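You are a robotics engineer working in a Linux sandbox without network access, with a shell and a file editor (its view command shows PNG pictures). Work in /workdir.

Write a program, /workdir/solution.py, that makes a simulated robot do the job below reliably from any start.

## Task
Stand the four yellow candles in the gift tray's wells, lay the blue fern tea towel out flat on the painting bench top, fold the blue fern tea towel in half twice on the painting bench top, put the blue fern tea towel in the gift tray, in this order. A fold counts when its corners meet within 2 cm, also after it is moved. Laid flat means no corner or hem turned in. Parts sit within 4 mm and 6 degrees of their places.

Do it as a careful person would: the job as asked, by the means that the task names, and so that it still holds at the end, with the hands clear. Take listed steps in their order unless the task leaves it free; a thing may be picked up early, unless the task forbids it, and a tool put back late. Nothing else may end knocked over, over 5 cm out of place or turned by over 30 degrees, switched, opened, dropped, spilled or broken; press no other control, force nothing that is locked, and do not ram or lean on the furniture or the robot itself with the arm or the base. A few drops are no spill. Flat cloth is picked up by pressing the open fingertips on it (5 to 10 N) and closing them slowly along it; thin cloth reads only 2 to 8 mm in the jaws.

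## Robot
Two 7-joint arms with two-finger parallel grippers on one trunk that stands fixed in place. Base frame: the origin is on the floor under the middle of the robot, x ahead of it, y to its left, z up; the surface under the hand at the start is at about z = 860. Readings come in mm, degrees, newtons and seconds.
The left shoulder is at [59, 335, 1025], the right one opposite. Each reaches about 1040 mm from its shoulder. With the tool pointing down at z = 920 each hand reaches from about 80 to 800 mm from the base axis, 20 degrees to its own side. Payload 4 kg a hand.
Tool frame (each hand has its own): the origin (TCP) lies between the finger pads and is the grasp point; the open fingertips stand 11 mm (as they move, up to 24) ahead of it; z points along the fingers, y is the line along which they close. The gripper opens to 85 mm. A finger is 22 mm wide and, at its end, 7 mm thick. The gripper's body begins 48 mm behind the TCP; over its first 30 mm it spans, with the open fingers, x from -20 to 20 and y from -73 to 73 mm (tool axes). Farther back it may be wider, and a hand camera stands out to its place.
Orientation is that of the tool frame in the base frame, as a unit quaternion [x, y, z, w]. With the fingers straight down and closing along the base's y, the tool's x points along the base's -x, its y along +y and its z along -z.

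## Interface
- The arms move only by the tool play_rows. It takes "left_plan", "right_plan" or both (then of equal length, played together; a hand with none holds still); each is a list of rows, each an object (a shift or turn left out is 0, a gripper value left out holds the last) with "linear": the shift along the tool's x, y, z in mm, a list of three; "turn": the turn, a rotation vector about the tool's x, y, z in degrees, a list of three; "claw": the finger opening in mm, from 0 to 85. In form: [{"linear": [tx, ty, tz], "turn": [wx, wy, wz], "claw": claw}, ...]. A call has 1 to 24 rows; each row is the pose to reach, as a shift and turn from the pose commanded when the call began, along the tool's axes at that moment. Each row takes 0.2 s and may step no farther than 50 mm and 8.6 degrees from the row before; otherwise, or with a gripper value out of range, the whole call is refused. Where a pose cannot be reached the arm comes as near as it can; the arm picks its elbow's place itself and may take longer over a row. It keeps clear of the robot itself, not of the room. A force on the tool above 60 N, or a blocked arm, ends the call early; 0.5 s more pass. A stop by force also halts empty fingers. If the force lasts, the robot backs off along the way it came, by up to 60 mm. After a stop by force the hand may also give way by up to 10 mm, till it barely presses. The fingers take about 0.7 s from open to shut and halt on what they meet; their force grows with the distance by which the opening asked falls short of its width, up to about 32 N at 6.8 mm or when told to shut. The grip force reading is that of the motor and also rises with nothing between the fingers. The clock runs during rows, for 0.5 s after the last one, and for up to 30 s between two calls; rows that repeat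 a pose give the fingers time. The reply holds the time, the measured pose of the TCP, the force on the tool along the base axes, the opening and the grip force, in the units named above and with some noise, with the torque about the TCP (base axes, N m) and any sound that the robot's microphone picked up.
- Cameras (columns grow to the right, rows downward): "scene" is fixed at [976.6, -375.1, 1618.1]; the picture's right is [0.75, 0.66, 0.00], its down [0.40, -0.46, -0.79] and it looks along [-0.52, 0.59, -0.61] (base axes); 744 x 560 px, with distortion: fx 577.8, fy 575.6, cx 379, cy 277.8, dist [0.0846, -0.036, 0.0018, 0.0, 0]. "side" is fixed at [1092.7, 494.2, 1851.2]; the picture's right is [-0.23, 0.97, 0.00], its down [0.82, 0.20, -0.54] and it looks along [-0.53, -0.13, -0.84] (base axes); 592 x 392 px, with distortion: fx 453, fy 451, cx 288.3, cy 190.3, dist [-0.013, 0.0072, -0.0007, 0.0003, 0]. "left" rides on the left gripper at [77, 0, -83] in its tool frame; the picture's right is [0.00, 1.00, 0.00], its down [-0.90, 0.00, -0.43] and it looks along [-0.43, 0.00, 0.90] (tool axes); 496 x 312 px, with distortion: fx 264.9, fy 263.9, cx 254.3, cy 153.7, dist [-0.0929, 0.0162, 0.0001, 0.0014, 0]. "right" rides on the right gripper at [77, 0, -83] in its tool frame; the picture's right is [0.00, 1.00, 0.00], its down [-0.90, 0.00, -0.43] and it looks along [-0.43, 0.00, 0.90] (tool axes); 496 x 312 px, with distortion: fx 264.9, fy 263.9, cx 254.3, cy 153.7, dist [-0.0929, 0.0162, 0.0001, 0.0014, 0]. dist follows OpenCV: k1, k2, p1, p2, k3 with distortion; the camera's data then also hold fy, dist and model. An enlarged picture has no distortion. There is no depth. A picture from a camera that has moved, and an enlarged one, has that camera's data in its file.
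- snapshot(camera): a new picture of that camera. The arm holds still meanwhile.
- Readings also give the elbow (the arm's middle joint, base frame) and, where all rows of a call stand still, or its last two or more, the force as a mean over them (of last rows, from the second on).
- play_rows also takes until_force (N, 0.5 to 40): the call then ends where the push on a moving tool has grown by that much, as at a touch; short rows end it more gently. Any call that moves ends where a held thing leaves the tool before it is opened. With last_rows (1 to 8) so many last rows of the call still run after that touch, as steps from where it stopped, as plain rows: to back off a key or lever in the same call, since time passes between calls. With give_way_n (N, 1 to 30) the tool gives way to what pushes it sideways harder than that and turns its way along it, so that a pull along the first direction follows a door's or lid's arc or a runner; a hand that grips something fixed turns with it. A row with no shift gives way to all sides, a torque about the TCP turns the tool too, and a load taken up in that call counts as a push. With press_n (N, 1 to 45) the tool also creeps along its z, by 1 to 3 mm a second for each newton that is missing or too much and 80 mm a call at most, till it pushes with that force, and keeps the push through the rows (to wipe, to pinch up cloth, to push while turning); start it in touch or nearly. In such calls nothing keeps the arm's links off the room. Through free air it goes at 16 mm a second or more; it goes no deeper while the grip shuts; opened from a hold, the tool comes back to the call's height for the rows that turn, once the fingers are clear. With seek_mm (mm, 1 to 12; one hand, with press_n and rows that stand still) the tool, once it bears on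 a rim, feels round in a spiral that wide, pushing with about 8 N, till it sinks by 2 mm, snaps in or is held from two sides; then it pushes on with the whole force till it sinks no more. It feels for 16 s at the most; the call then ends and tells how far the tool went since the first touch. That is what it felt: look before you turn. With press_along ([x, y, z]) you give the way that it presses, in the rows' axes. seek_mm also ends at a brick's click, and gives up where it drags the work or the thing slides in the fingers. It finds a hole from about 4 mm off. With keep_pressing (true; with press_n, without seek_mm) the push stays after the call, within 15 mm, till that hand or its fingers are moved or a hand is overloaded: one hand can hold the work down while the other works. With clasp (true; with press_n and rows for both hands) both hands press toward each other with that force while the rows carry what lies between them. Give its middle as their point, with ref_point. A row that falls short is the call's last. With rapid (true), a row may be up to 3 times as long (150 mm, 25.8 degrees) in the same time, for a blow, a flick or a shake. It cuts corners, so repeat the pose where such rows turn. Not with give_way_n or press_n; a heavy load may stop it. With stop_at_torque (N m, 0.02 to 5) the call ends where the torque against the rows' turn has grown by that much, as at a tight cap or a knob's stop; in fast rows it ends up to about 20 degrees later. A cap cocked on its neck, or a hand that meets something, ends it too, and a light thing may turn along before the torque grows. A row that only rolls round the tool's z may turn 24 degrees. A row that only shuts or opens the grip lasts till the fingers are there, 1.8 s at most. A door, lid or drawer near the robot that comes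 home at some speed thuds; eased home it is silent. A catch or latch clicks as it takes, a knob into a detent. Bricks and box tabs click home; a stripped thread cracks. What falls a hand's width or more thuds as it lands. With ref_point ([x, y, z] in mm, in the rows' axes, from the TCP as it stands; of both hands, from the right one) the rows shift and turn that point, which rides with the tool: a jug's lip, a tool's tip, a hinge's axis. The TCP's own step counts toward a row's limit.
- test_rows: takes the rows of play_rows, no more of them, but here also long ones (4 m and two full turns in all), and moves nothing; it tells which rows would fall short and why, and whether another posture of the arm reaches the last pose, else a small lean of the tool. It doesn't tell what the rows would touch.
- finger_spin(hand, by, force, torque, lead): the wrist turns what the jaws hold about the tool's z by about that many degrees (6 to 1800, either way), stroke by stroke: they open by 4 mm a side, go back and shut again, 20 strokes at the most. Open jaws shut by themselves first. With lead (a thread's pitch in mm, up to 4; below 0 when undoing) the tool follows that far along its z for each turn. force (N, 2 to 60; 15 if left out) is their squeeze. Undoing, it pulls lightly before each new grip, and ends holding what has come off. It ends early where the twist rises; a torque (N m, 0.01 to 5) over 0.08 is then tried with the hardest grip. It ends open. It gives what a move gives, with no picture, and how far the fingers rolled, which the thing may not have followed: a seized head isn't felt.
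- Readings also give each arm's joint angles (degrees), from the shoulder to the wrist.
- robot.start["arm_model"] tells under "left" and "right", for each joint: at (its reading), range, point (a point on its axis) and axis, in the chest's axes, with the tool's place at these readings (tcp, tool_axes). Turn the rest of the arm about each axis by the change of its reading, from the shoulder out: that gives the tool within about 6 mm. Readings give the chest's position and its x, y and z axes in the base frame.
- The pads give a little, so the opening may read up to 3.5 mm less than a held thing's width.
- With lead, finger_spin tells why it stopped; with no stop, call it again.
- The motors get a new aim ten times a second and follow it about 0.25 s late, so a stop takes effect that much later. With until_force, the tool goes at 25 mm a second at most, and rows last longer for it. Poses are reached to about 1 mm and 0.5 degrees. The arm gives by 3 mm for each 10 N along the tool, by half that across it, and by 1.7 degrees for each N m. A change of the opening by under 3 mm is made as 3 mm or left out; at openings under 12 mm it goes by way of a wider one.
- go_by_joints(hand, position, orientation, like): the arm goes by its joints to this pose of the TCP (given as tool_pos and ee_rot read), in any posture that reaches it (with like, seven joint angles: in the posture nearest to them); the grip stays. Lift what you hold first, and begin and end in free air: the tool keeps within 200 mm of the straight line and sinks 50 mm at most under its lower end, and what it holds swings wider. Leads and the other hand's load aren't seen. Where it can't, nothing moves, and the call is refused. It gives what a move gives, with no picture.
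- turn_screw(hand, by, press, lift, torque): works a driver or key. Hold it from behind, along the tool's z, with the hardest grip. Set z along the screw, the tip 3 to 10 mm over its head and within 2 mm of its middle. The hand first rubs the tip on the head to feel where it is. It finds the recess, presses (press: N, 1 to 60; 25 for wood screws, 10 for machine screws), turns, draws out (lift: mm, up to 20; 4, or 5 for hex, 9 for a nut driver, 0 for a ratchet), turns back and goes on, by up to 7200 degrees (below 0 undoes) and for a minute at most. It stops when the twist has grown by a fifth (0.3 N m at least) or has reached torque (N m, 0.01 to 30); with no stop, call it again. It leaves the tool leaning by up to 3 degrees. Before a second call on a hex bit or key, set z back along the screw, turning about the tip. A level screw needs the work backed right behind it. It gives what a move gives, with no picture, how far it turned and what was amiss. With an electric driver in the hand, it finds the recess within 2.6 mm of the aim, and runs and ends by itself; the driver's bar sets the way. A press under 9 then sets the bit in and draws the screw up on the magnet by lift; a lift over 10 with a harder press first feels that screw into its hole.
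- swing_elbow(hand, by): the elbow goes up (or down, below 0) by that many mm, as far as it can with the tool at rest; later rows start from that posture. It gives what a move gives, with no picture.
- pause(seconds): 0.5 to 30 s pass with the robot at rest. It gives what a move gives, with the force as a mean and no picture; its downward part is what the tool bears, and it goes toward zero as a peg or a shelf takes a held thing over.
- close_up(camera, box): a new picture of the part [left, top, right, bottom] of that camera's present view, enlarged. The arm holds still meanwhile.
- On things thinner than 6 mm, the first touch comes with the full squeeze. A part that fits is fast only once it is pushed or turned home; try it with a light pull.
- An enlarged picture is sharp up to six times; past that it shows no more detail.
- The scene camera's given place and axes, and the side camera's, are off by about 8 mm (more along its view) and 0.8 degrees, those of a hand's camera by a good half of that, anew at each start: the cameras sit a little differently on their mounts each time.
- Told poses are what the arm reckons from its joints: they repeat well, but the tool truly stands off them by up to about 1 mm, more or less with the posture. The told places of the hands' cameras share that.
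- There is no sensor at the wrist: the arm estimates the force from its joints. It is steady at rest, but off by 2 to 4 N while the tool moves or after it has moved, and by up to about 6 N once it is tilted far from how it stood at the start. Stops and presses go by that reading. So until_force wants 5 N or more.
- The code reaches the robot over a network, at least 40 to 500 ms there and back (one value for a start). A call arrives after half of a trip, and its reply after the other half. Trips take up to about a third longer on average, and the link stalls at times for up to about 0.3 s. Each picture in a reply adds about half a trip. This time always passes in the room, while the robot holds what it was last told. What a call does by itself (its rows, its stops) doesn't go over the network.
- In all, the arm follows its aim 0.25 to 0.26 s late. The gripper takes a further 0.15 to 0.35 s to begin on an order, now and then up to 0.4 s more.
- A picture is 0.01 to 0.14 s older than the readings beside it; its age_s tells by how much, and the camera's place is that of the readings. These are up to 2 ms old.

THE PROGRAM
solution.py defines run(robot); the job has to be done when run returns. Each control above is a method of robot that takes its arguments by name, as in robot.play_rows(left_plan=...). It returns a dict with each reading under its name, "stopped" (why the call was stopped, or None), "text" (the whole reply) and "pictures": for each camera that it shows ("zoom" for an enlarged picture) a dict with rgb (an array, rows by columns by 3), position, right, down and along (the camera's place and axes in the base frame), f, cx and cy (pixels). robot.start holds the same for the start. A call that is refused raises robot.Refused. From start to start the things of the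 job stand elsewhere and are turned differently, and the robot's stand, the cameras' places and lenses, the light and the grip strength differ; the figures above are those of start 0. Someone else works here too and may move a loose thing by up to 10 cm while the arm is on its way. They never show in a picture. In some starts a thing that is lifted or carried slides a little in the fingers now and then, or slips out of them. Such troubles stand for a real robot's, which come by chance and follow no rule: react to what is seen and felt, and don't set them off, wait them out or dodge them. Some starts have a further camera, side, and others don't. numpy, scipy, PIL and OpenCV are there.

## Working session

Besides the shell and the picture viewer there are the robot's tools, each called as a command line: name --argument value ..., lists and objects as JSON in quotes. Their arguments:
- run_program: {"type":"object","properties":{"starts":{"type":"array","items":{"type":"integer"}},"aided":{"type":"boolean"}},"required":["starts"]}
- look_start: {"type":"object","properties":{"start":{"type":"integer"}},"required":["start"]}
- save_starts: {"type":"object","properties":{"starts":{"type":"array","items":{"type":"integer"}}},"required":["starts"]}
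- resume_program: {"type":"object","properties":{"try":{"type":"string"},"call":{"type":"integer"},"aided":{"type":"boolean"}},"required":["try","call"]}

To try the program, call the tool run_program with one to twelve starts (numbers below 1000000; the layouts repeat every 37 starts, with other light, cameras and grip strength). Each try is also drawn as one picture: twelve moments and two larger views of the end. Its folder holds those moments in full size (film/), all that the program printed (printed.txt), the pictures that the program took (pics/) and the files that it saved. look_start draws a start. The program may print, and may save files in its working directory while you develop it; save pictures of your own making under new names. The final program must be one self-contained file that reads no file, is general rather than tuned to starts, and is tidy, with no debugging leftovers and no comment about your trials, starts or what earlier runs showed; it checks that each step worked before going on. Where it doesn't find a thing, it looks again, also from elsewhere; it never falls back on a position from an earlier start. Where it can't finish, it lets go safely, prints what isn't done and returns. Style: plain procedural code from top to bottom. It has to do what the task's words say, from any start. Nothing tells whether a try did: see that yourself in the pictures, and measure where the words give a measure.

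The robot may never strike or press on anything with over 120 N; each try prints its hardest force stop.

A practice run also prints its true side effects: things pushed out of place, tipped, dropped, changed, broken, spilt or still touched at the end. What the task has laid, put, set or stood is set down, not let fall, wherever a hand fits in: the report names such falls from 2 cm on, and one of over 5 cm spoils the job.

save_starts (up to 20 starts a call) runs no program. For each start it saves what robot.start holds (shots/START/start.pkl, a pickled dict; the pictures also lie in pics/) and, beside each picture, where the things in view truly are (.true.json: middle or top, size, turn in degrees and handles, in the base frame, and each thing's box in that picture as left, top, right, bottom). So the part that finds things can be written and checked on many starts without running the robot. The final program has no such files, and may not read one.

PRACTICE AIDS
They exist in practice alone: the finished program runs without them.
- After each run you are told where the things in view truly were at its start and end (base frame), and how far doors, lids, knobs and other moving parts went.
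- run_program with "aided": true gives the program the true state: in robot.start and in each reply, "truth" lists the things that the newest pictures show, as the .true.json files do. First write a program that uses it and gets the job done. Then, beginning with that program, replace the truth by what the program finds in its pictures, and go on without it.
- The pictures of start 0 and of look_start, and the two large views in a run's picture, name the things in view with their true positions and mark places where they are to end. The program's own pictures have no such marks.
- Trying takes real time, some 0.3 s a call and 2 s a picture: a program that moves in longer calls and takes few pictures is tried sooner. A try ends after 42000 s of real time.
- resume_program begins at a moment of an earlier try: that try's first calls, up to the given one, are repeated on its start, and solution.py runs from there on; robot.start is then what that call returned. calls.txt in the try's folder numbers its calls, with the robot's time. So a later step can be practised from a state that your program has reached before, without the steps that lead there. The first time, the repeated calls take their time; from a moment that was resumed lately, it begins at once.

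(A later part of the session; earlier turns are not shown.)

```bash
cd /workdir && ls src dev | head -100 && wc -l src/*.py && cat src/f_towel.py
```

```text
dev:
build.sh
c1.py
c2.py
c3.py
c4.py
c5.py
c6.py
c7.py
dbg.py
e1.py
e10.py
e11.py
e12.py
e13.py
e2.py
e3.py
e4.py
e5.py
e6.py
e7.py
e8.py
e9.py
ed.py
errs.json
final074.py
fp.py
fv.py
geo.py
hb.sh
k1.py
k10.py
k11.py
k12.py
k13.py
k14.py
k15.py
k16.py
k17.py
k18.py
k19.py
k2.py
k20.py
k21.py
k22.py
k23.py
k24.py
k25.py
k26.py
k27.py
k28.py
k29.py
k3.py
k4.py
k5.py
k6.py
k7.py
k8.py
k9.py
lg.sh
lib0.py
lk.py
mont.py
off.py
p2.pkl
packets.pkl
pk.py
pkl.py
pp.py
queue.txt
seq.py
smoke.py
smoke2.py
smoke3.py
sp.py
src074
sum.py
summ.py
summ.txt
summ2.py
v1.py
x1.py
x2.py
x3.py
x4.py
x5.py
x6.py
x7.py
x8.py
x9.py
xb.sh
xlib.py
y1.py
y10.py
y2.py
y3.py
y4.py
y5.py
y6.py
y7.py
  282 src/a_motion.py
  171 src/b_camera.py
  168 src/c_see.py
  229 src/d_candles.py
  201 src/e_cloth.py
  726 src/f_towel.py
 1777 total


# ---------------------------------------------------------------- pinching cloth
# A hold is (point, yaw, cant). At a hem, the outer finger stands on the bench and gathers all layers; the cant,
# a lean toward the cloth, keeps it down there. With both fingers on the cloth only the top layer is taken.

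# Strokes over a pleat: each point's distance ahead of where the pinch let go, its height, and the fingers' opening.
UNROLL = ((0.0, 36.0, 50.0), (-38.0, 36.0, 16.0), (-38.0, 9.0, 16.0), (-3.0, 9.0, 16.0), (10.0, 6.0, 16.0), (10.0, 36.0, 16.0))
FLATTEN = ((-20.0, 36.0, 16.0), (-20.0, 13.0, 16.0), (3.0, 10.0, 16.0), (15.0, 3.0, 16.0))
WIPE = ((10.0, 9.0, 30.0), (30.0, 7.0, 30.0), (42.0, 3.0, 30.0))


def lean_for(hand, point, yaw):
    """The least lean about the fingers' closing line with which the hand reaches this point of the bench."""
    way = along(yaw) * np.sign(along(yaw) @ along(azimuth(hand, point)))
    lean = next((lean for lean in range(0, 40, 2) if reachable(hand, at(point, BENCH + 15.0), lean * way)), 40.0)
    return lean * way


def on_cloth(hand, hold, height, claw=None):
    """A waypoint with the fingertips' lowest edge this high over the hold."""
    point, yaw, cant = hold
    tilt = lean_for(hand, point, yaw)
    lean = np.linalg.norm(tilt)
    return to(at(point + unit(tilt) * min(lean, 8.0), BENCH + height + 11.0 * np.sin(np.radians(lean))), yaw, tilt + cant, claw)


def corner_hold(hand, corner, end, turn, top_only):
    """The cost and the hold with which this hand best takes a corner that is then carried to the end and turned by that much.

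    The pleat is best along the long hem, with the camera outward."""
    hems = np.array([corner["long"], corner["short"]])
    pleats = [((1.0, 0.0), (22.0, 14.0), (0.0, 1.0), 6.0 * ("tip" in corner)),
              ((1.0, 1.0), (23.0, 23.0), (0.3, 0.3), 5.0 * ("tip" not in corner)),
              ((0.0, 1.0), (14.0, 22.0), (1.0, 0.0), 7.0),
              ((-1.0, 1.0), (14.0, 14.0), (0.7, 0.7), 9.0)]
    holds = []
    for way, insets, inward, cost in pleats:
        point = corner["place"] + (insets + 17.0 * top_only * np.array(inward)) @ hems
        for yaw, extra in ((heading(way @ hems) + 180.0, 0.0), (heading(way @ hems), 3.0)):
            yaw = near_yaw(hand, point, yaw)
            wound = max(abs(yaw - azimuth(hand, point)), abs(yaw + turn - azimuth(hand, end)))
            lean = np.linalg.norm(lean_for(hand, point, yaw))
            extra += sum(15.0 for tried in state["tried"] if np.linalg.norm(tried - point) < 25.0)
            holds.append((cost + extra + 0.6 * lean + 1.5 * max(lean - 16.0, 0.0) + max(wound - 145.0, 0.0),
                          (point, yaw, 1.5 * (not top_only) * (inward @ hems))))
    return min(holds, key=lambda hold: hold[0])


def holding(hands=HANDS):
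    """Those of the hands that have cloth between their fingers."""
    return [hand for hand in hands if 0.6 < reading(hand, "finger_gap") < 25.0]


def check_hold(hands):
    if len(holding(hands)) < len(hands):
        raise Setback("the cloth is not in the fingers")


def hover(robot, holds, claw):
    """Bring the hands over their holds."""
    if len(holds) == 2:
        rise(robot, HANDS, 100.0)
        move(robot, {hand: on_cloth(hand, hold, 130.0, claw) for hand, hold in holds.items()})
    else:
        (hand, hold), = holds.items()
        come_to(robot, hand, on_cloth(hand, hold, 130.0, claw), hold[0])


def pinch(robot, holds, towel=None):
    """Press the open fingertips on the cloth, and shut them along it. Given a map, first sees that it still holds good."""
    state["tried"] += [hold[0] for hold in holds.values()]
    hover(robot, holds, 50.0)
    hand = list(holds)[-1]
    if towel is not None:
        check_unmoved(robot, hand, towel, holds[hand][0])
    floor = 0.0 if towel is None else towel["level"] - BENCH - 2.0
    move(robot, {hand: [on_cloth(hand, hold, floor + height) for height in (25.0, 3.0)] for hand, hold in holds.items()})
    press_and_shut(robot, list(holds))


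def press_and_shut(robot, hands):
    keep(robot.play_rows(**{hand + "_plan": [{}, {}, {}, {"claw": 0.0}] for hand in hands}, press_n=9.5))
    check_hold(hands)


def draw_taut(robot, widest):
    """Part the hands, to this width at the most, till the hem between them is taut. Returns the width to carry it with."""
    tips = np.array([pose_of(hand)[0] for hand in HANDS])
    check_hold(HANDS)
    move(robot, {hand: to(tips.mean(0) + SIDE[hand] * widest / 2 * unit(tips[0] - tips[1])) for hand in HANDS}, speed=14.0, until_force=5.5)
    check_hold(HANDS)
    return np.linalg.norm(pose_of("left")[0] - pose_of("right")[0]) - 5.0


def iron(robot, lines, level, strokes):
    """Stroke a hem down along each hand's line (a point and a way), and press it."""
    paths = {hand: [] for hand in lines}
    for hand, (point, way) in lines.items():
        for ahead, height, claw in strokes:
            tip = at(point + ahead * way, level + height)
            slopes = np.abs(tool_axes(pose_of(hand)[1], within_reach(hand, tip, np.zeros(2)))[2, :2])
            paths[hand].append(to(tip + slopes @ [11.0, claw / 2 + 7.0] * UP, None, 0.0, claw))
    move(robot, paths, speed=70.0)
    keep(robot.play_rows(**{hand + "_plan": [{}] * 5 for hand in lines}, press_n=8.0))


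def put_cloth_down(robot):
    """Bring what the hands hold in the air down on the place for spreading, and let go."""
    tips = {hand: pose_of(hand)[0] for hand in holding()}
    if any(tip[2] > BENCH + 30.0 or tip[0] < state["edge"] + 20.0 for tip in tips.values()):
        shift = state["place"] - np.mean(list(tips.values()), axis=0)[:2]
        heights = {hand: max(tip[2], BENCH + 120.0) for hand, tip in tips.items()}
        attempt(move, robot, {hand: [to(at(tip, heights[hand])), to(at(tip[:2] + shift - [40.0, 0.0], heights[hand]), None, 0.0),
                                     to(at(tip[:2] + shift + [110.0, 0.0], BENCH + 15.0))] for hand, tip in tips.items()}, within=80.0)
    narrow = [hand for hand in HANDS if reading(hand, "finger_gap") < 45.0]
    if narrow:
        grip(robot, narrow, 60.0)


# ---------------------------------------------------------------- laying the towel flat

def fetch(robot, towel):
    """Take the towel by its middle from the tray or near it, and bring it back to the place for spreading."""
    wells, row, across = tray_axes()
    room = np.minimum(ndimage.distance_transform_edt(towel["cloth"]) * STEP, np.abs((towel["points"] - wells[:2]) @ across[:2]) - 50.0)
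    hand, hold = state["tray hand"], (towel["points"][np.unravel_index(room.argmax(), room.shape)], heading(row), 0.0)
    hover(robot, {hand: hold}, 50.0)
    move(robot, {hand: on_cloth(hand, hold, 85.0)})
    touch_down(robot, hand, BENCH)
    press_and_shut(robot, [hand])
    move(robot, {hand: to(at(hold[0], BENCH + 430.0))}, within=80.0)
    put_cloth_down(robot)


def drag(robot, towel, corners, let_go, may_slide):
    """Draw a corner along the bench, so that the cloth opens behind it. Returns where it was left.

    A corner that lies the wrong way round for that is first lifted till the towel hangs free."""
    toward_tray = np.sign(state["tray side"][1])
    plans = []
    for way, lifted in [(toward_tray, True)] + ([(1.0, False), (-1.0, False)] if may_slide else []):
        for corner in corners + pointed_tips(towel):
            turn = wrap(-90.0 * way - heading(corner["long"] + corner["short"]))
            hem_side = along(heading(corner["long"]) + turn)[0] * ("tip" not in corner)
            end = state["place"] + [-55.0 * hem_side, state["room"][way]]
            shoulder = SHOULDER["left" if way > 0 else "right"]
            end[0] = min(end[0], max(shoulder[0] + np.sqrt(max(690.0 ** 2 - (end[1] - shoulder[1]) ** 2, 0.0)), state["edge"] + 70.0))
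            travel, lead = way * (np.array([end, corner["place"]]) - towel["middle"])[:, 1]
            worth = 50.0 * corner["score"]
            if not lifted:
                worth += 0.12 * min(travel, 400.0) + 0.4 * min(lead - 40.0, 0.0) - 0.1 * abs(turn) - 0.6 * max(abs(turn) - 70.0, 0.0)
            worth -= 25.0 * any(np.linalg.norm(corner["place"] - place) < 60.0 for place in let_go)
            worth -= 100.0 * (corner["place"][0] < state["edge"] + 10.0)
            top = at(state["place"] + [0.0, state["room"][way] - 480.0 * way], BENCH + 400.0)
            for hand in HANDS:
                cost, hold = corner_hold(hand, corner, end, turn, lifted and towel["open"] < 0.56)
                far = max(np.linalg.norm(end - SHOULDER[hand][:2]) - 700.0, 0.0)
                far += 4.0 * lifted * max(np.linalg.norm((top - SHOULDER[hand])[:2]) - 650.0, 0.0)
                plans.append((worth - cost - 0.05 * far, hand, hold, turn, end, top if lifted else None))
    _, hand, hold, turn, end, top = max(plans, key=lambda plan: plan[0])
    pinch(robot, {hand: hold})
    point, yaw = hold[0], hold[1] + turn
    before = end - 130.0 * unit(end - (towel["middle"] if top is None else top[:2]))
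    if top is None:
        path = [to(at(point + 40.0 * unit(before - point), BENCH + 60.0))]
    else:
        path = [to(at(point, BENCH + 90.0)), to(at((point + towel["middle"]) / 2, BENCH + 330.0)), to(top, yaw, 0.0)]
    outermost = max(point, end, key=lambda place: -SIDE[hand] * place[1])
    move(robot, {hand: path, other(hand): stand_by(other(hand), outermost)}, speed=200.0, within=60.0, idle=other(hand))
    move(robot, {hand: [to(at(before, BENCH + 55.0), yaw, 0.0), to(at(end, BENCH + 7.0), yaw, 0.0)]}, speed=200.0)
    grip(robot, [hand], 50.0)
    return [end]


def hem_pairs(towel, corners, let_go):
    """Pairs of places that may lie on one long hem, each with a measure of doubt."""
    tips = [tip for tip in pointed_tips(towel) if any(np.linalg.norm(tip["place"] - place) < 50.0 for place in let_go)
            and all(np.linalg.norm(tip["place"] - corner["place"]) > 40.0 for corner in corners)]
    for corner in corners:
        end = hem_end(towel, corner)
        met = [second for second in corners if np.linalg.norm(second["place"] - end["place"]) < 30.0 and second["long"] @ end["long"] > 0.7]
        doubt = 0.25 * max(TOWEL_LENGTH - 10.0 - end["length"], 0.0) + 25.0 * (1.0 - corner["score"])
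        if met:
            yield corner, met[0], doubt + 25.0 * (1.0 - met[0]["score"])
        elif end["length"] > 315.0:
            yield corner, end, doubt + 22.0
        for second in corners + tips:
            toward = second["place"] - corner["place"]
            if "tip" in second:
                hems = [along(heading(second["long"] + second["short"]) + side) for side in (45.0, -45.0)]
                long, short = sorted(hems, key=lambda way: way @ toward)
                second = dict(second, long=long, short=short)
            askew = abs(wrap(heading(corner["long"]) - heading(toward))) + abs(wrap(heading(second["long"]) - heading(-toward)))
            yield corner, second, 8.0 + 0.5 * askew + 25.0 * (2.0 - corner["score"] - max(second["score"], 0.7))


def ferns_between(towel, first, second):
    """The white area, in square mm, along the line from one corner to the other. A long hem that lies on top has none."""
    hem = second["place"] - first["place"]
    inward = along(heading(hem) + 90.0)
    offsets = towel["points"][towel["white"]] - first["place"]
    u, v = offsets @ unit(hem), offsets @ inward * np.sign(inward @ (first["short"] + second["short"]))
    return np.sum((u > 45.0) & (u < np.linalg.norm(hem) - 45.0) & (v > 0.0) & (v < 16.0)) * STEP ** 2


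def long_hem(towel, corners, let_go):
    """How both hands best take one long hem: each hand's hold and turn. None where no such hem shows."""
    plans = []
    for *pair, doubt in hem_pairs(towel, [corner for corner in corners if corner["score"] > 0.6], let_go):
        pair = dict(zip(HANDS, sorted(pair, key=lambda corner: -corner["place"][1])))
        hem = pair["left"]["place"] - pair["right"]["place"]
        if not 255.0 < np.linalg.norm(hem) < 465.0 or hem[1] < 140.0:
            continue
        if all(any(np.linalg.norm(corner["place"] - place) < 60.0 for place in let_go) for corner in pair.values()):
            doubt += 50.0 if towel["open"] > 0.85 else 25.0
        doubt += np.clip(0.05 * (ferns_between(towel, *pair.values()) - 120.0), 0.0, 40.0)
        holds = {}
        for hand, corner in pair.items():
            turn = wrap(-90.0 * SIDE[hand] - heading(corner["long"]))
            cost, hold = corner_hold(hand, corner, state["place"] + [0.0, SIDE[hand] * 180.0], turn, 0.46 < towel["open"] < 0.56)
            doubt += 0.7 * cost + 100.0 * (hold[0][0] < state["edge"] + 16.0)
            holds[hand] = hold, turn
        plans.append((doubt, holds))
    doubt, holds = min(plans, key=lambda plan: plan[0], default=(np.inf, None))
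    return holds if doubt < 72.0 else None


def lay(robot, holds):
    """Hang the towel taut from both hands, and draw it over the bench's near edge onto the top. Returns where they left it."""
    edge, middle = state["edge"], state["place"][1]
    points = {hand: hold[0] for hand, (hold, _) in holds.items()}

    def both(width, *places):
        return {hand: [to([edge + ahead, middle + SIDE[hand] * width / 2, BENCH + height], hold[1] + turn, 0.0)
                       for ahead, height in places] for hand, (hold, turn) in holds.items()}

    pinch(robot, {hand: hold for hand, (hold, _) in holds.items()})
    width = np.clip(0.93 * np.linalg.norm(points["left"] - points["right"]), 205.0, 360.0)
    move(robot, {hand: [to(at(points[hand], BENCH + 60.0)), *path] for hand, path in both(width, (100.0, 270.0)).items()})
    width = draw_taut(robot, 430.0)
    move(robot, both(width, (-40.0, 280.0), (-40.0, 110.0), (30.0, 60.0), (190.0, 35.0), (260.0, 6.0)), speed=200.0)
    tips = {hand: pose_of(hand)[0][:2] + [0.0, 5.0 * SIDE[hand]] for hand in HANDS}
    grip(robot, HANDS, 50.0)
    iron(robot, {hand: (tip, along(0.0)) for hand, tip in tips.items()}, BENCH + 1.0, UNROLL + FLATTEN)
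    return [tip + [PLEAT, 0.0] for tip in tips.values()]


def spread_corners(towel, corners):
    """Where the towel lies spread and square to the robot: its near and its far pair of corners, left first. Otherwise None."""
< truncated lines 359-563 >
...er_near(robot, hand, place) for hand, place in zip(HANDS, far)])
    lay_down(robot, over_arc(starts, beside(far, -PLEAT), ahead, BENCH + 13.0, 80.0, ARC[3:]), ahead, BENCH + 2.0)
    return far.mean(0) - TOWEL_WIDTH / 4 * ahead, unit(far[0] - far[1])


def unfold(robot, middle, axes, size):
    """Lay the strip out again by the top layer of its far side, where its hems are."""
    lay(robot, {hand: ((middle + [SIDE[hand] * (size[0] / 2 - 22.0), size[1] / 2 - 32.0] @ axes, heading(SIDE[hand] * axes[0]), 0.0),
                       90.0 - heading(axes[0])) for hand in HANDS})


def fold_across(robot, towel, first, second):
    """Fold the strip's first end onto its second. Returns the middle and the way to the open end."""
    point, way = first["place"] - 14.0 * first["out"], second["out"]
    end = second["place"] - (GATHER + PLEAT + 6.5) * way + [2.0, 0.0]
    hand = min(HANDS, key=lambda hand: np.linalg.norm([point, end] - SHOULDER[hand][:2], axis=1).max())
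    side = 90.0 * np.sign(way[1])
    start = point, heading(-first["out"]) - side
    pinch(robot, {hand: (*start, -2.4 * first["out"])}, towel)
    if reading(hand, "finger_gap") < 4.15:
        raise Setback("the pleat does not hold both layers")
    move(robot, {other(hand): stand_by(other(hand), max(point, end, key=lambda place: -SIDE[hand] * place[1]))}, idle=other(hand))
    arc = over_arc({hand: start}, {hand: (end, heading(way) - side)}, way, BENCH + 16.0, 120.0, ARC)
    end = lay_down(robot, arc, way, BENCH + 5.0)[hand][0]
    rise(robot, [hand], 40.0)
    iron(robot, {hand: (end + (TOWEL_WIDTH / 4 - 13.0) * along(heading(way) - side), way)}, BENCH + 6.0, FLATTEN)
    return end + (PLEAT - TOWEL_LENGTH / 4) * way, way


def scoop_place(near):
    """The hand, and the point of the bench's edge near this one, with which the towel is best taken by its faces."""
    wells, _, across = tray_axes()
    plans = []
    for hand in HANDS:
        for y in near[1] + np.arange(-400.0, 400.0, 10.0):
            point = np.array([state["edge"], y, BENCH])
            wrist = point - WRIST_TO_TIP * tool_axes(0.0, SCOOP)[:, 2]
            if from_wells(point) > 225.0 and reachable(hand, point, SCOOP, 270.0) and np.linalg.norm(wrist - SHOULDER[other(hand)]) > 190.0:
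                far = max(np.linalg.norm(wells + 120.0 * across - SHOULDER[hand]) - 650.0, 0.0)
                plans.append((abs(y - near[1]) + 3.0 * far + 40.0 * (hand != state["tray hand"]), hand, point[:2]))
    return min(plans, key=lambda plan: plan[0])[1:]


def slide(robot, hand, towel, point, way, stop, turn):
    """Press on this point of the folded towel, whose open end is that way, and slide it to the stop with this turn."""
    yaw = min((near_yaw(hand, point, heading(side * way)) for side in (1.0, -1.0)),
              key=lambda yaw: max(abs(yaw - azimuth(hand, point)), abs(yaw + turn - azimuth(hand, stop))))
    hover(robot, {hand: (point, yaw, 0.0)}, 85.0)
    check_unmoved(robot, hand, towel, point)
    move(robot, {hand: [on_cloth(hand, (point, yaw, 0.0), towel["level"] - BENCH + height) for height in (15.0, -10.0)]})
    keep(robot.play_rows(**{hand + "_plan": [{}] * 4}, press_n=5.0))
    level = pose_of(hand)[0][2]
    path = [to(at(point + 0.6 * (stop - point), level), yaw + turn, 0.0), to(at(stop, level))]
    move(robot, {hand: path}, speed=70.0, within=30.0, press_n=5.0)


def scoop(robot, hand, point):
    """Pass one finger under the end that hangs over the edge at this point, raise it, and shut the other on it."""
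    yaw = min((90.0, -90.0), key=lambda yaw: abs(wrap(yaw - azimuth(hand, point))))
    fingers = tool_axes(yaw, SCOOP)[:, 2]
    upward = np.array([-fingers[2], 0.0, fingers[0]])

    def lower_tip(back, height, claw):
        return to(at(point - [back, 0.0], BENCH + height) + 13.0 * (claw / 85.0) ** 3 * fingers + claw / 2 * upward, yaw, SCOOP, claw)

    come_to(robot, hand, lower_tip(65.0, 90.0, 85.0), point)
    move(robot, {hand: [lower_tip(60.0, -44.0, 85.0), lower_tip(25.0, -44.0, 85.0)]}, speed=150.0)
    move(robot, {hand: [lower_tip(2.0, -44.0, 85.0), *(lower_tip(2.0, -2.0, claw) for claw in (85.0, 70.0, 55.0, 40.0, 24.0))]}, speed=50.0)
    grip(robot, [hand], 0.0)
    check_hold([hand])


def lift(robot, hand):
    """Raise the scooped towel till it hangs over the bench, and see that all its layers are held."""
    tip, yaw, _ = pose_of(hand)
    move(robot, {hand: [to(at(tip + [10.0, 0.0, 0.0], BENCH + 70.0)), to(at(tip + [65.0, 0.0, 0.0], BENCH + 170.0), yaw, SCOOP / 2),
                        to(at(tip + [115.0, 0.0, 0.0], BENCH + 260.0), yaw, 0.0)]}, speed=150.0)
    check_hold([hand])
    view = snapshot(robot, hand)
    if blue(view).sum(1).max() > 0.6 * view["matrix"][0, 0]:
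        raise Setback("a layer of the towel hangs out")


def towel_goal():
    """The middle of the towel's place in the tray, and the way along it."""
    wells, row, across = tray_axes()
    return (wells + 120.0 * across)[:2], row[:2]


def tray_moved(view, finger_row):
    """Whether a candle's top is missing from its place, of those that neither the towel nor the fingers hide."""
    red, _, cool = tones(view)
    wrong = ((cool - red < 0.3) & (yellow(view) < 0.5)).astype(np.float32)
    wrong[int(finger_row):] = 0.0
    return any(sample(view, wrong, grid(well, 8.0, TRAY_FLOOR + CANDLE_LENGTH, 2.0)).mean() > 0.7 for well in state["wells"])


def set_down(robot, hand, goal, way, yaw, floor):
    """Lay the hanging towel on this floor with its middle at the goal, drawing it against this way, and let go."""
    end = goal - (TOWEL_LENGTH / 4 - OVERHANG - 8.0) * way
    lean = next((lean for lean in (40.0, 30.0, 20.0) if reachable(hand, at(end - 32.0 * way, floor), lean * way, 270.0)), 10.0)
    trail = [to(at(goal + ahead * way, floor + height), yaw, 0.0) for ahead, height in ((165.0, 173.0), (110.0, 128.0))]
    down = [to(at(end + ahead * way, floor + height), yaw, lean * way) for ahead, height in ((90.0, 70.0), (30.0, 32.0), (0.0, 14.0))]
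    move(robot, {hand: trail + down}, speed=100.0)
    grip(robot, [hand], 20.0)
    clear = end - 32.0 * way
    attempt(move, robot, {hand: [to(at(clear, floor + 45.0)), to(at(clear, BENCH + 120.0), yaw, 0.0)]}, speed=100.0)


def turn_over(robot, hand):
    """Turn the hanging towel round, and lay it on the bench with its other side up. Returns its middle."""
    tip, yaw, _ = pose_of(hand)
    goal = np.array([state["edge"] + 115.0, tip[1]])
    move(robot, {hand: to(at(goal + [165.0, 0.0], BENCH + 250.0), yaw + 180.0, 0.0)}, speed=150.0)
    check_hold([hand])
    set_down(robot, hand, goal, along(0.0), yaw + 180.0, BENCH)
    return goal


def put_in_tray(robot, hand):
    """Draw the hanging towel over the tray's far rim into its place."""
    turn = pose_of(hand)[1]
    for _ in range(3):
        goal, row = towel_goal()
        yaw = turn + heading(row)
        move(robot, {hand: to(at(goal + 165.0 * row, BENCH + 250.0), yaw, 0.0)}, speed=150.0)
        check_hold([hand])
        if not tray_moved(snapshot(robot, hand), state["finger row"][hand]):
            break
        look_at_tray(robot, hand, laden=True)
    else:
        raise Setback("the tray is not where it was seen")
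    set_down(robot, hand, goal, row, yaw, TRAY_FLOOR)


def unfilled(towel, size):
    """The share of the rectangle round the towel that is bare."""
    return 1.0 - towel["open"] * TOWEL_LENGTH * TOWEL_WIDTH / size.prod()


def strip_flaw(towel, size, axes, ends):
    """Below 1 where the towel is folded once with its hems together: a full outline, and a straight, whole stripe at each end."""
    stripes = [max((end["bend"] - 3.5) / 3.6, abs(end["span"] - 126.5) / 9.0, (end["hem"] - STRIPE) / 6.6, abs(end["out"] @ axes[1]) / 0.12)
               for end in ends]
    return max(abs(size[0] - TOWEL_LENGTH) / 14.0, (unfilled(towel, size) - 0.02) / 0.078, *stripes)


def corner_gap(towel, size, end, hem_side):
    """An estimate, in mm, of the widest gap between the corners of the twice folded towel, whose long hems are at that angle.

    Layers that do not lie true make it longer or wider, bend or double the stripe, or put the top fern off the middle."""
    axes = np.array([end["out"], along(heading(end["out"]) + hem_side)])
    white, cloth = ((towel["points"][towel[kind]] - end["place"]) @ axes.T for kind in ("white", "cloth"))
    fern, hems = white[(white[:, 0] < -42.0) & (np.abs(white[:, 1]) < 56.0), 1], cloth[cloth[:, 0] > -30.0, 1]
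    if not len(fern) or not len(hems):
        return np.inf
    excess = np.maximum([size[0] - 188.0, 183.0 - size[0], size[1] - 130.0, end["bend"] - 3.5, end["span"] - 129.0, 124.0 - end["span"],
                         unfilled(towel, size) - 0.06], 0.0) * [1.6, 2.0, 1.6, 3.6, 1.3, 2.0, 400.0]
    return np.linalg.norm([9.3, 0.9 * (np.percentile(hems, 99.5) - fern.mean() - 64.0), 1.5 * (end["hem"] - 22.0), *excess])


def corner_height(robot, middle, size, way, hem_side):
    """How high the folded towel's corners stand, by their outline in a slanting view across it."""
    sides = [way, along(heading(way) + hem_side)]
    corner = at(middle + size / 2 @ sides, BENCH)
    beside, beyond = sorted(sides, key=lambda side: abs(side[1]))
    hand = min(HANDS, key=lambda hand: np.linalg.norm(corner[:2] - 400.0 * beyond - SHOULDER[hand][:2]))
    target = corner + 12.0 * UP
    come_to(robot, hand, viewpoint(hand, target, 300.0, heading(-beyond), aslant=64.0), target, 150.0)
    view = close_up(robot, hand, target, 60.0)
    upright = grid((-2.0, 20.0), (20.0, 25.0), 0.0, 0.5)
    cloth = sample(view, blue(view), corner + upright @ [at(beside, 0.0), UP, UP]) > 0.5
    return upright[largest(cloth), 1].max(initial=0.0)


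def fold_strip(robot, near, way, allowed):
    """Fold the once folded towel again. Returns its middle and the way to its open end, or None where it has to be spread anew."""
    for _ in range(4):
        towel = look_at_towel(robot, state["towel hand"], near, 400.0, BENCH + 3.0)
        near, axes, size, ends = both_ends(towel, way)
        if strip_flaw(towel, size, axes, ends) > allowed:
            break
        first, second = sorted(ends, key=lambda end: from_wells(end["place"]))
        try:
            if from_wells(first["place"]) > 148.0:
                return fold_across(robot, towel, first, second)
            point = second["place"] - 45.0 * second["out"]
            stop = point + (175.0 - from_wells(first["place"])) * second["out"]
            slide(robot, state["towel hand"], towel, point, second["out"], stop, 0.0)
        except Setback as setback:
            print("Beginning the second fold again:", setback)
            if holding():
                allowed = 0.0       # the pleat has shifted the layers, and a fold would hide that
            put_cloth_down(robot)
    if abs(size[0] - TOWEL_LENGTH) < 25.0 and abs(axes[0][0]) < 0.3:
        unfold(robot, near, axes, size)
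    return None


def pack_towel(robot):
    """Spread the towel, fold it twice and put it in the tray. What it looks like after each step decides the next one."""
    stage, folds, nudges = "crumpled", 0, 0
    while state["reading"]["t"] < PATIENCE + 300.0:
        try:
            if stage in ("crumpled", "spoilt"):
                flat, stage = lay_flat(robot, 2 * (stage == "spoilt")), "crumpled"
                packet, folds = fold_strip(robot, *fold_lengthwise(robot, *flat), 1.0 + 0.07 * min(folds, 5)), folds + 1
                if packet is None:
                    stage = "spoilt"
                    continue
                (near, way), stage, nudges = packet, "folded", 0
                hem_side, turned = 90.0 * np.sign(state["tray side"][1]), False
            if stage == "in the tray":
                towel = look_at_towel(robot, state["tray hand"], near, 330.0, TRAY_FLOOR + 6.0)
            else:
                towel = look_at_towel(robot, state["towel hand"], near, 300.0, BENCH + 5.0)
            near, (way, _), size = outline_box(towel, way)
            point = near + (TOWEL_LENGTH / 2 - size[0] / 2 - OVERHANG - INSET) * way
            goal, row = towel_goal()
            gap = corner_gap(towel, size, striped_end(towel, near + size[0] / 2 * way, way), hem_side)
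            true = gap < (45.0 if stage == "at the edge" else 16.0) + 0.25 * min(folds, 10)
            if true and stage == "folded":
                raised = np.hypot(gap, corner_height(robot, near, size, way, hem_side)) > 20.5 + 0.25 * min(folds, 10)
            if not true or raised and turned or nudges > 7:
                stage = "spoilt"
            elif stage == "in the tray":
                turn = wrap(heading(-row) - heading(way))
                if np.linalg.norm(near - goal) < 12.0 + 4.0 * nudges and abs(turn) < 6.0 + 2.0 * nudges:
                    return
                nudges += 1
                slide(robot, state["tray hand"], towel, near, way, goal, turn)
                near, way = goal, -row
            elif stage == "folded" or abs(point[0] - INSET - state["edge"]) > 4.0 + 2.0 * nudges or abs(way[1]) > 0.08 + 0.04 * nudges:
                hand, stop = scoop_place(point)
                turn, nudges = wrap(180.0 - heading(way)), nudges + 1
                slide(robot, hand, towel, point, way, stop + [INSET, 0.0], turn)
                near, way, stage = stop + [60.0, 0.0], along(180.0 - turn / 4), "at the edge"       # it may lag in the turn
            else:
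                hand, nudges = scoop_place(point)[0], nudges + 1
                scoop(robot, hand, np.array([state["edge"], point[1]]))
                stage = "spoilt"        # until it has been laid down
                lift(robot, hand)
                if raised:      # a corner that stands up lies flat once it is at the bottom
                    near, stage, nudges, hem_side, turned = turn_over(robot, hand), "folded", 0, -hem_side, True
                else:
                    put_in_tray(robot, hand)
                    near, way, stage, nudges = towel_goal()[0], -towel_goal()[1], "in the tray", 0
        except Setback as setback:
            print("Taking up the towel again:", setback)
            put_cloth_down(robot)
    raise GiveUp("its folds would not hold")


def run(robot):
    keep(robot.start)
    learn_lenses(robot)
    undone = "the candles are not all in their wells, and the towel is not folded and in the tray"
    try:
        unwind_wrists(robot)
        persist(survey, robot)
        persist(share_out, robot)
        stand_candles(robot)
        undone = "the towel is not folded and in the tray"
        persist(find_room, robot)
        pack_towel(robot)
        undone = "the candles are no longer all in their wells"
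        stand_candles(robot)
    except (GiveUp, Setback, robot.Refused) as trouble:
        print("Not done: %s (%s)." % (undone, trouble))
        if "place" in state:
            put_cloth_down(robot)
    attempt(rise, robot, HANDS, 200.0)
```

```bash
cd /workdir && cat src/a_motion.py && cat dev/ed.py && cat dev/build.sh dev/xb.sh
```

```text
"""Stand four candles in the gift tray's wells; spread the tea towel, fold it twice and put it in the tray.

All is found with the hand cameras. Lengths are in mm and angles in degrees, in the base frame.
"""
from itertools import combinations

import cv2
import numpy as np
from scipy import ndimage
from scipy.optimize import least_squares
from scipy.spatial.transform import Rotation

HANDS = ("left", "right")
SHOULDER = {"left": np.array([60.0, 330.0, 1025.0]), "right": np.array([60.0, -330.0, 1025.0])}
SIDE = {"left": 1.0, "right": -1.0}
UPPER_ARM, FOREARM, WRIST_TO_TIP = 420.8, 314.4, 333.5
TIP = 24.0          # the shut fingertips stand this far ahead of the TCP
REACH = 716.0       # shoulder to wrist, with a margin
EYE = np.array([77.0, 0.0, -83.0])      # the hand camera, in the axes of its tool
FINGER_DEPTH = 119.9     # from the hand camera to the open fingertips' inner corners, along its view
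SLACK = np.array([18.0, 18.0, 6.0, 2.5, 2.5, 2.5])      # of a hand camera on its mount, in mm and degrees
UP = np.array([0.0, 0.0, 1.0])

BENCH = 860.0
TRAY_FLOOR, RACK, TRAY_RIM = BENCH + 12.0, BENCH + 24.0, BENCH + 34.0      # the rack is the strip with the wells
WELL_RADIUS, WELL_PITCH = 19.0, 58.5
CANDLE_RADIUS, CANDLE_LENGTH = 17.5, 60.0

TOWEL_LENGTH, TOWEL_WIDTH = 380.0, 250.0
STRIPE = 20.5       # from a short hem to the middle of its white stripe
STRIPES_APART = 332.0
PLEAT = 32.0        # from the fingertips to the hem that they hold
GATHER = 12.0       # a pinch draws the rest of the cloth this far toward the hem
OVERHANG = 30.0     # of the folded towel over the bench's edge, where it is taken by its faces
INSET = 13.0        # from that edge to the fingers that slide it there
SCOOP = np.array([50.0, 0.0])       # the fingers' lean for that
PATIENCE = 4200.0       # seconds, after which the towel is not spread anew
STEP = 1.25         # of the towel's map

state = {}


class GiveUp(Exception):
    """The job cannot be carried on."""


class Setback(Exception):
    """A step went wrong and has to be begun again."""


def attempt(step, *arguments, **options):
    """Take a step that only tidies up, as far as it goes."""
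    try:
        step(*arguments, **options)
    except Setback as setback:
        print("Cut short:", setback)


# ---------------------------------------------------------------- poses and motion
# A pose is (tip, yaw, tilt): the point between the shut fingertips, the heading of the
# hand's camera side, and the lean of the fingers from straight down as an (x, y) vector.

def unit(v):
    v = np.asarray(v, float)
    return v / max(np.linalg.norm(v), 1e-9)


def heading(v):
    return float(np.degrees(np.arctan2(v[1], v[0])))


def along(angle):
    return np.array([np.cos(np.radians(angle)), np.sin(np.radians(angle))])


def wrap(angle):
    return (angle + 180.0) % 360.0 - 180.0


def at(xy, z):
    return np.array([xy[0], xy[1], z], float)


def azimuth(hand, point):
    """The heading of the point from this hand's shoulder."""
    return heading(np.asarray(point[:2]) - SHOULDER[hand][:2])


def swing(tilt):
    return Rotation.from_rotvec(np.radians([tilt[1], -tilt[0], 0.0])).as_matrix()


def tool_axes(yaw, tilt):
    c, s = along(yaw)
    return swing(tilt) @ np.array([[c, s, 0.0], [s, -c, 0.0], [0.0, 0.0, -1.0]])


def reachable(hand, tip, tilt, nearest=0.0):
    """Whether the arm, elbow up, holds the fingertips there with that lean."""
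    lean = np.radians(np.linalg.norm(tilt))
    fingers = at(unit(tilt) * np.sin(lean), -np.cos(lean))
    wrist = tip - WRIST_TO_TIP * fingers - SHOULDER[hand]
    span = np.linalg.norm(wrist)
    if not max(nearest, 110.0) < span < REACH:
        return False
    bend = np.arccos((FOREARM ** 2 + span ** 2 - UPPER_ARM ** 2) / (2 * FOREARM * span))
    slope = np.arcsin(wrist[2] / span) - bend
    forearm = at(unit(wrist[:2]) * np.cos(slope), np.sin(slope))
    return forearm @ fingers > np.cos(np.radians(111.0))


def within_reach(hand, tip, tilt):
    """The lean, increased away from the shoulder as far as the reach needs it."""
    away = along(azimuth(hand, tip))
    for extra in np.arange(0.0, 90.0, 0.5):
        if reachable(hand, tip, tilt + extra * away):
            return tilt + extra * away
    return tilt


def keep(reply):
    """Note a reply's readings as the newest."""
    if "left_tool_pos" in reply:
        state["reading"] = reply
    return reply


def reading(hand, name):
    return np.array(state["reading"][hand + "_" + name], float)


def tool_frame(hand):
    return reading(hand, "tool_pos"), Rotation.from_quat(reading(hand, "ee_rot")).as_matrix()


def pose_of(hand):
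    tcp, axes = tool_frame(hand)
    tip = tcp + TIP * axes[:, 2]
    tilt = unit(axes[:2, 2]) * np.degrees(np.arccos(np.clip(-axes[2, 2], -1.0, 1.0)))
    yaw = heading((swing(tilt).T @ axes)[:2, 0])
    return tip, near_yaw(hand, tip, yaw), tilt


def near_yaw(hand, tip, yaw):
    """The same heading, counted so that the wrist never rolls through its limit."""
    return azimuth(hand, tip) + wrap(yaw - azimuth(hand, tip))


def row_to(hand, tip, axes, claw):
    """The row of a plan that takes the hand from where it is to this pose."""
    tcp, now = tool_frame(hand)
    row = {"linear": (now.T @ (tip - TIP * axes[:, 2] - tcp)).round(2).tolist(),
           "turn": np.degrees(Rotation.from_matrix(now.T @ axes).as_rotvec()).round(2).tolist()}
    if claw is not None:
        row["claw"] = float(np.clip(claw, 0.0, 85.0))
    return row


def to(tip=None, yaw=None, tilt=None, claw=None):
    """A waypoint; what is left out stays as it is."""
    return tip, yaw, tilt, claw


def move(robot, paths, speed=240.0, within=16.0, idle=None, **options):
    """Move one or both hands through waypoints, in step. Returns whether a touch that was asked for ended it."""
    paths = {hand: path if isinstance(path, list) else [path] for hand, path in paths.items()}
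    now = {hand: pose_of(hand) for hand in paths}
    steps = {hand: [] for hand in paths}
    for index in range(max(len(path) for path in paths.values())):
        goals, claws = {}, {}
        for hand, path in paths.items():
            tip, yaw, tilt, claws[hand] = path[index] if index < len(path) else to()
            tip = now[hand][0] if tip is None else np.asarray(tip, float)
            yaw = now[hand][1] if yaw is None else near_yaw(hand, tip, yaw)
            tilt = now[hand][2] if tilt is None else np.zeros(2) + tilt
            goals[hand] = tip, yaw, within_reach(hand, tip, tilt)
        count = max(1, *(int(np.ceil(np.linalg.norm(goals[h][0] - now[h][0]) / (0.2 * speed))) for h in paths))
        while True:
            legs = {hand: leg(hand, now[hand], goals[hand], count) for hand in paths}
            if all(small_steps(frames) for frames in legs.values()) or count > 80:
                break
            count += 1
        for hand in paths:
            steps[hand] += [(tip, axes, claws[hand]) for tip, axes in legs[hand][1:]]
        now = goals
    total = len(steps[next(iter(paths))])
    size = int(np.ceil(total / np.ceil(total / 24)))
    for first in range(0, total, size):
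        plans = {hand + "_plan": [row_to(hand, *step) for step in steps[hand][first:first + size]] for hand in paths}
        try:
            stopped = keep(robot.play_rows(**plans, **options))["stopped"]
        except robot.Refused as refusal:
            stopped = str(refusal)
        if stopped and "as was asked" in stopped:
            return True
        if stopped:
            raise Setback(stopped)
        for hand in paths:
            if np.linalg.norm(pose_of(hand)[0] - steps[hand][:first + size][-1][0]) > (within if hand != idle else 90.0):
                raise Setback("the %s hand fell short" % hand)
    return False


def leg(hand, start, goal, count):
    """The tool's frames from one pose to another, in so many steps."""
    frames = [(start[0], tool_axes(start[1], start[2]))]
    for k in range(1, count + 1):
        tip, yaw, tilt = (a + (b - a) * k / count for a, b in zip(start, goal))
        frames.append((tip, tool_axes(yaw, within_reach(hand, tip, tilt))))
    return frames


def small_steps(frames):
    """Whether each step fits in one row of a plan."""
    for (tip_a, a), (tip_b, b) in zip(frames, frames[1:]):
        turn = np.degrees(np.arccos(np.clip((np.trace(a.T @ b) - 1) / 2, -1.0, 1.0)))
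        if turn > 7.7 or np.linalg.norm(tip_b - TIP * b[:, 2] - tip_a + TIP * a[:, 2]) > 46.0:
            return False
    return True


def unwind_wrists(robot):
    """Bring both wrist rolls to the middle of their range."""
    turns = {hand: -reading(hand, "joint angles")[6] * SIDE[hand] for hand in HANDS}
    count = int(np.ceil(max(abs(turn) for turn in turns.values()) / 23.0))
    if count:
        keep(robot.play_rows(**{hand + "_plan": [{"turn": [0.0, 0.0, turn * k / count]} for k in range(1, count + 1)]
                                for hand, turn in turns.items()}))


def untwist(robot, hand):
    """Where an arm has twisted itself, take it back to its plain posture, elbow up, well above the bench."""
    joints, (tip, yaw, _) = reading(hand, "joint angles"), pose_of(hand)
    if abs(joints[0]) > 120.0 or abs(joints[2]) > (60.0 if tip[2] > BENCH + 200.0 else 75.0):
        like = [-SIDE[hand] * azimuth(hand, tip), 25.0, 0.0, 70.0, 0.0, 85.0, SIDE[hand] * (azimuth(hand, tip) - yaw)]
        rise(robot, [hand], 205.0)
        try:
            keep(robot.go_by_joints(hand=hand, position=reading(hand, "tool_pos").tolist(),
                                    orientation=reading(hand, "ee_rot").tolist(), like=like))
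        except robot.Refused:
            pass
        if tip[2] < BENCH + 200.0:
            move(robot, {hand: to(tip)})


def persist(step, robot):
    """Take a step that only looks round. Where an arm falls short in it, untwist both and begin again."""
    for _ in range(2):
        try:
            return step(robot)
        except Setback as setback:
            print("Looking round again:", setback)
            for hand in HANDS:
                attempt(untwist, robot, hand)
    return step(robot)


def rise(robot, hands, height):
    """Take the hands straight up to this height over the bench, where they are lower."""
    paths = {hand: to(at(pose_of(hand)[0], BENCH + height)) for hand in hands if pose_of(hand)[0][2] < BENCH + height - 5.0}
    if paths:
        move(robot, paths, within=40.0)


def parked(hand):
    return to([330.0, 680.0 * SIDE[hand], BENCH + 320.0], 40.0 * SIDE[hand], 0.0, 85.0)


def other(hand):
    return HANDS[1 - HANDS.index(hand)]


def grip(robot, hands, opening, **options):
    rows = [{"claw": float(opening)}]
    keep(robot.play_rows(**{hand + "_plan": rows for hand in hands}, **options))


def touch_down(robot, hand, lowest):
    """Lower the hand gently till it, or what it holds, bears on something. Returns the fingertips' height."""
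    move(robot, {hand: to(at(pose_of(hand)[0], lowest))}, speed=13.0, until_force=6.5)
    return pose_of(hand)[0][2]

A,B,C,D,E,F=['/workdir/src/'+n+'.py' for n in ('a_motion','b_camera','c_see','d_candles','e_cloth','f_towel')]
def sub(f,a,b):
    s=open(f).read(); assert s.count(a)==1,(f,s.count(a),a[:60]); open(f,'w').write(s.replace(a,b))
def cut(f,start,end,new):
    s=open(f).read(); i=s.index(start); j=s.index(end,i) if end else len(s); open(f,'w').write(s[:i]+new+s[j:])
cd /workdir; cat src/[a-y]*.py dev/dbg.py dev/$1.py > solution.py; python3 -c "import solution"
cd /workdir; cat src/[a-y]*.py dev/dbg.py > solution.py; echo "_look=look_at_towel" >> solution.py; cat dev/xlib.py dev/$1.py >> solution.py; python3 -c "import solution"
```

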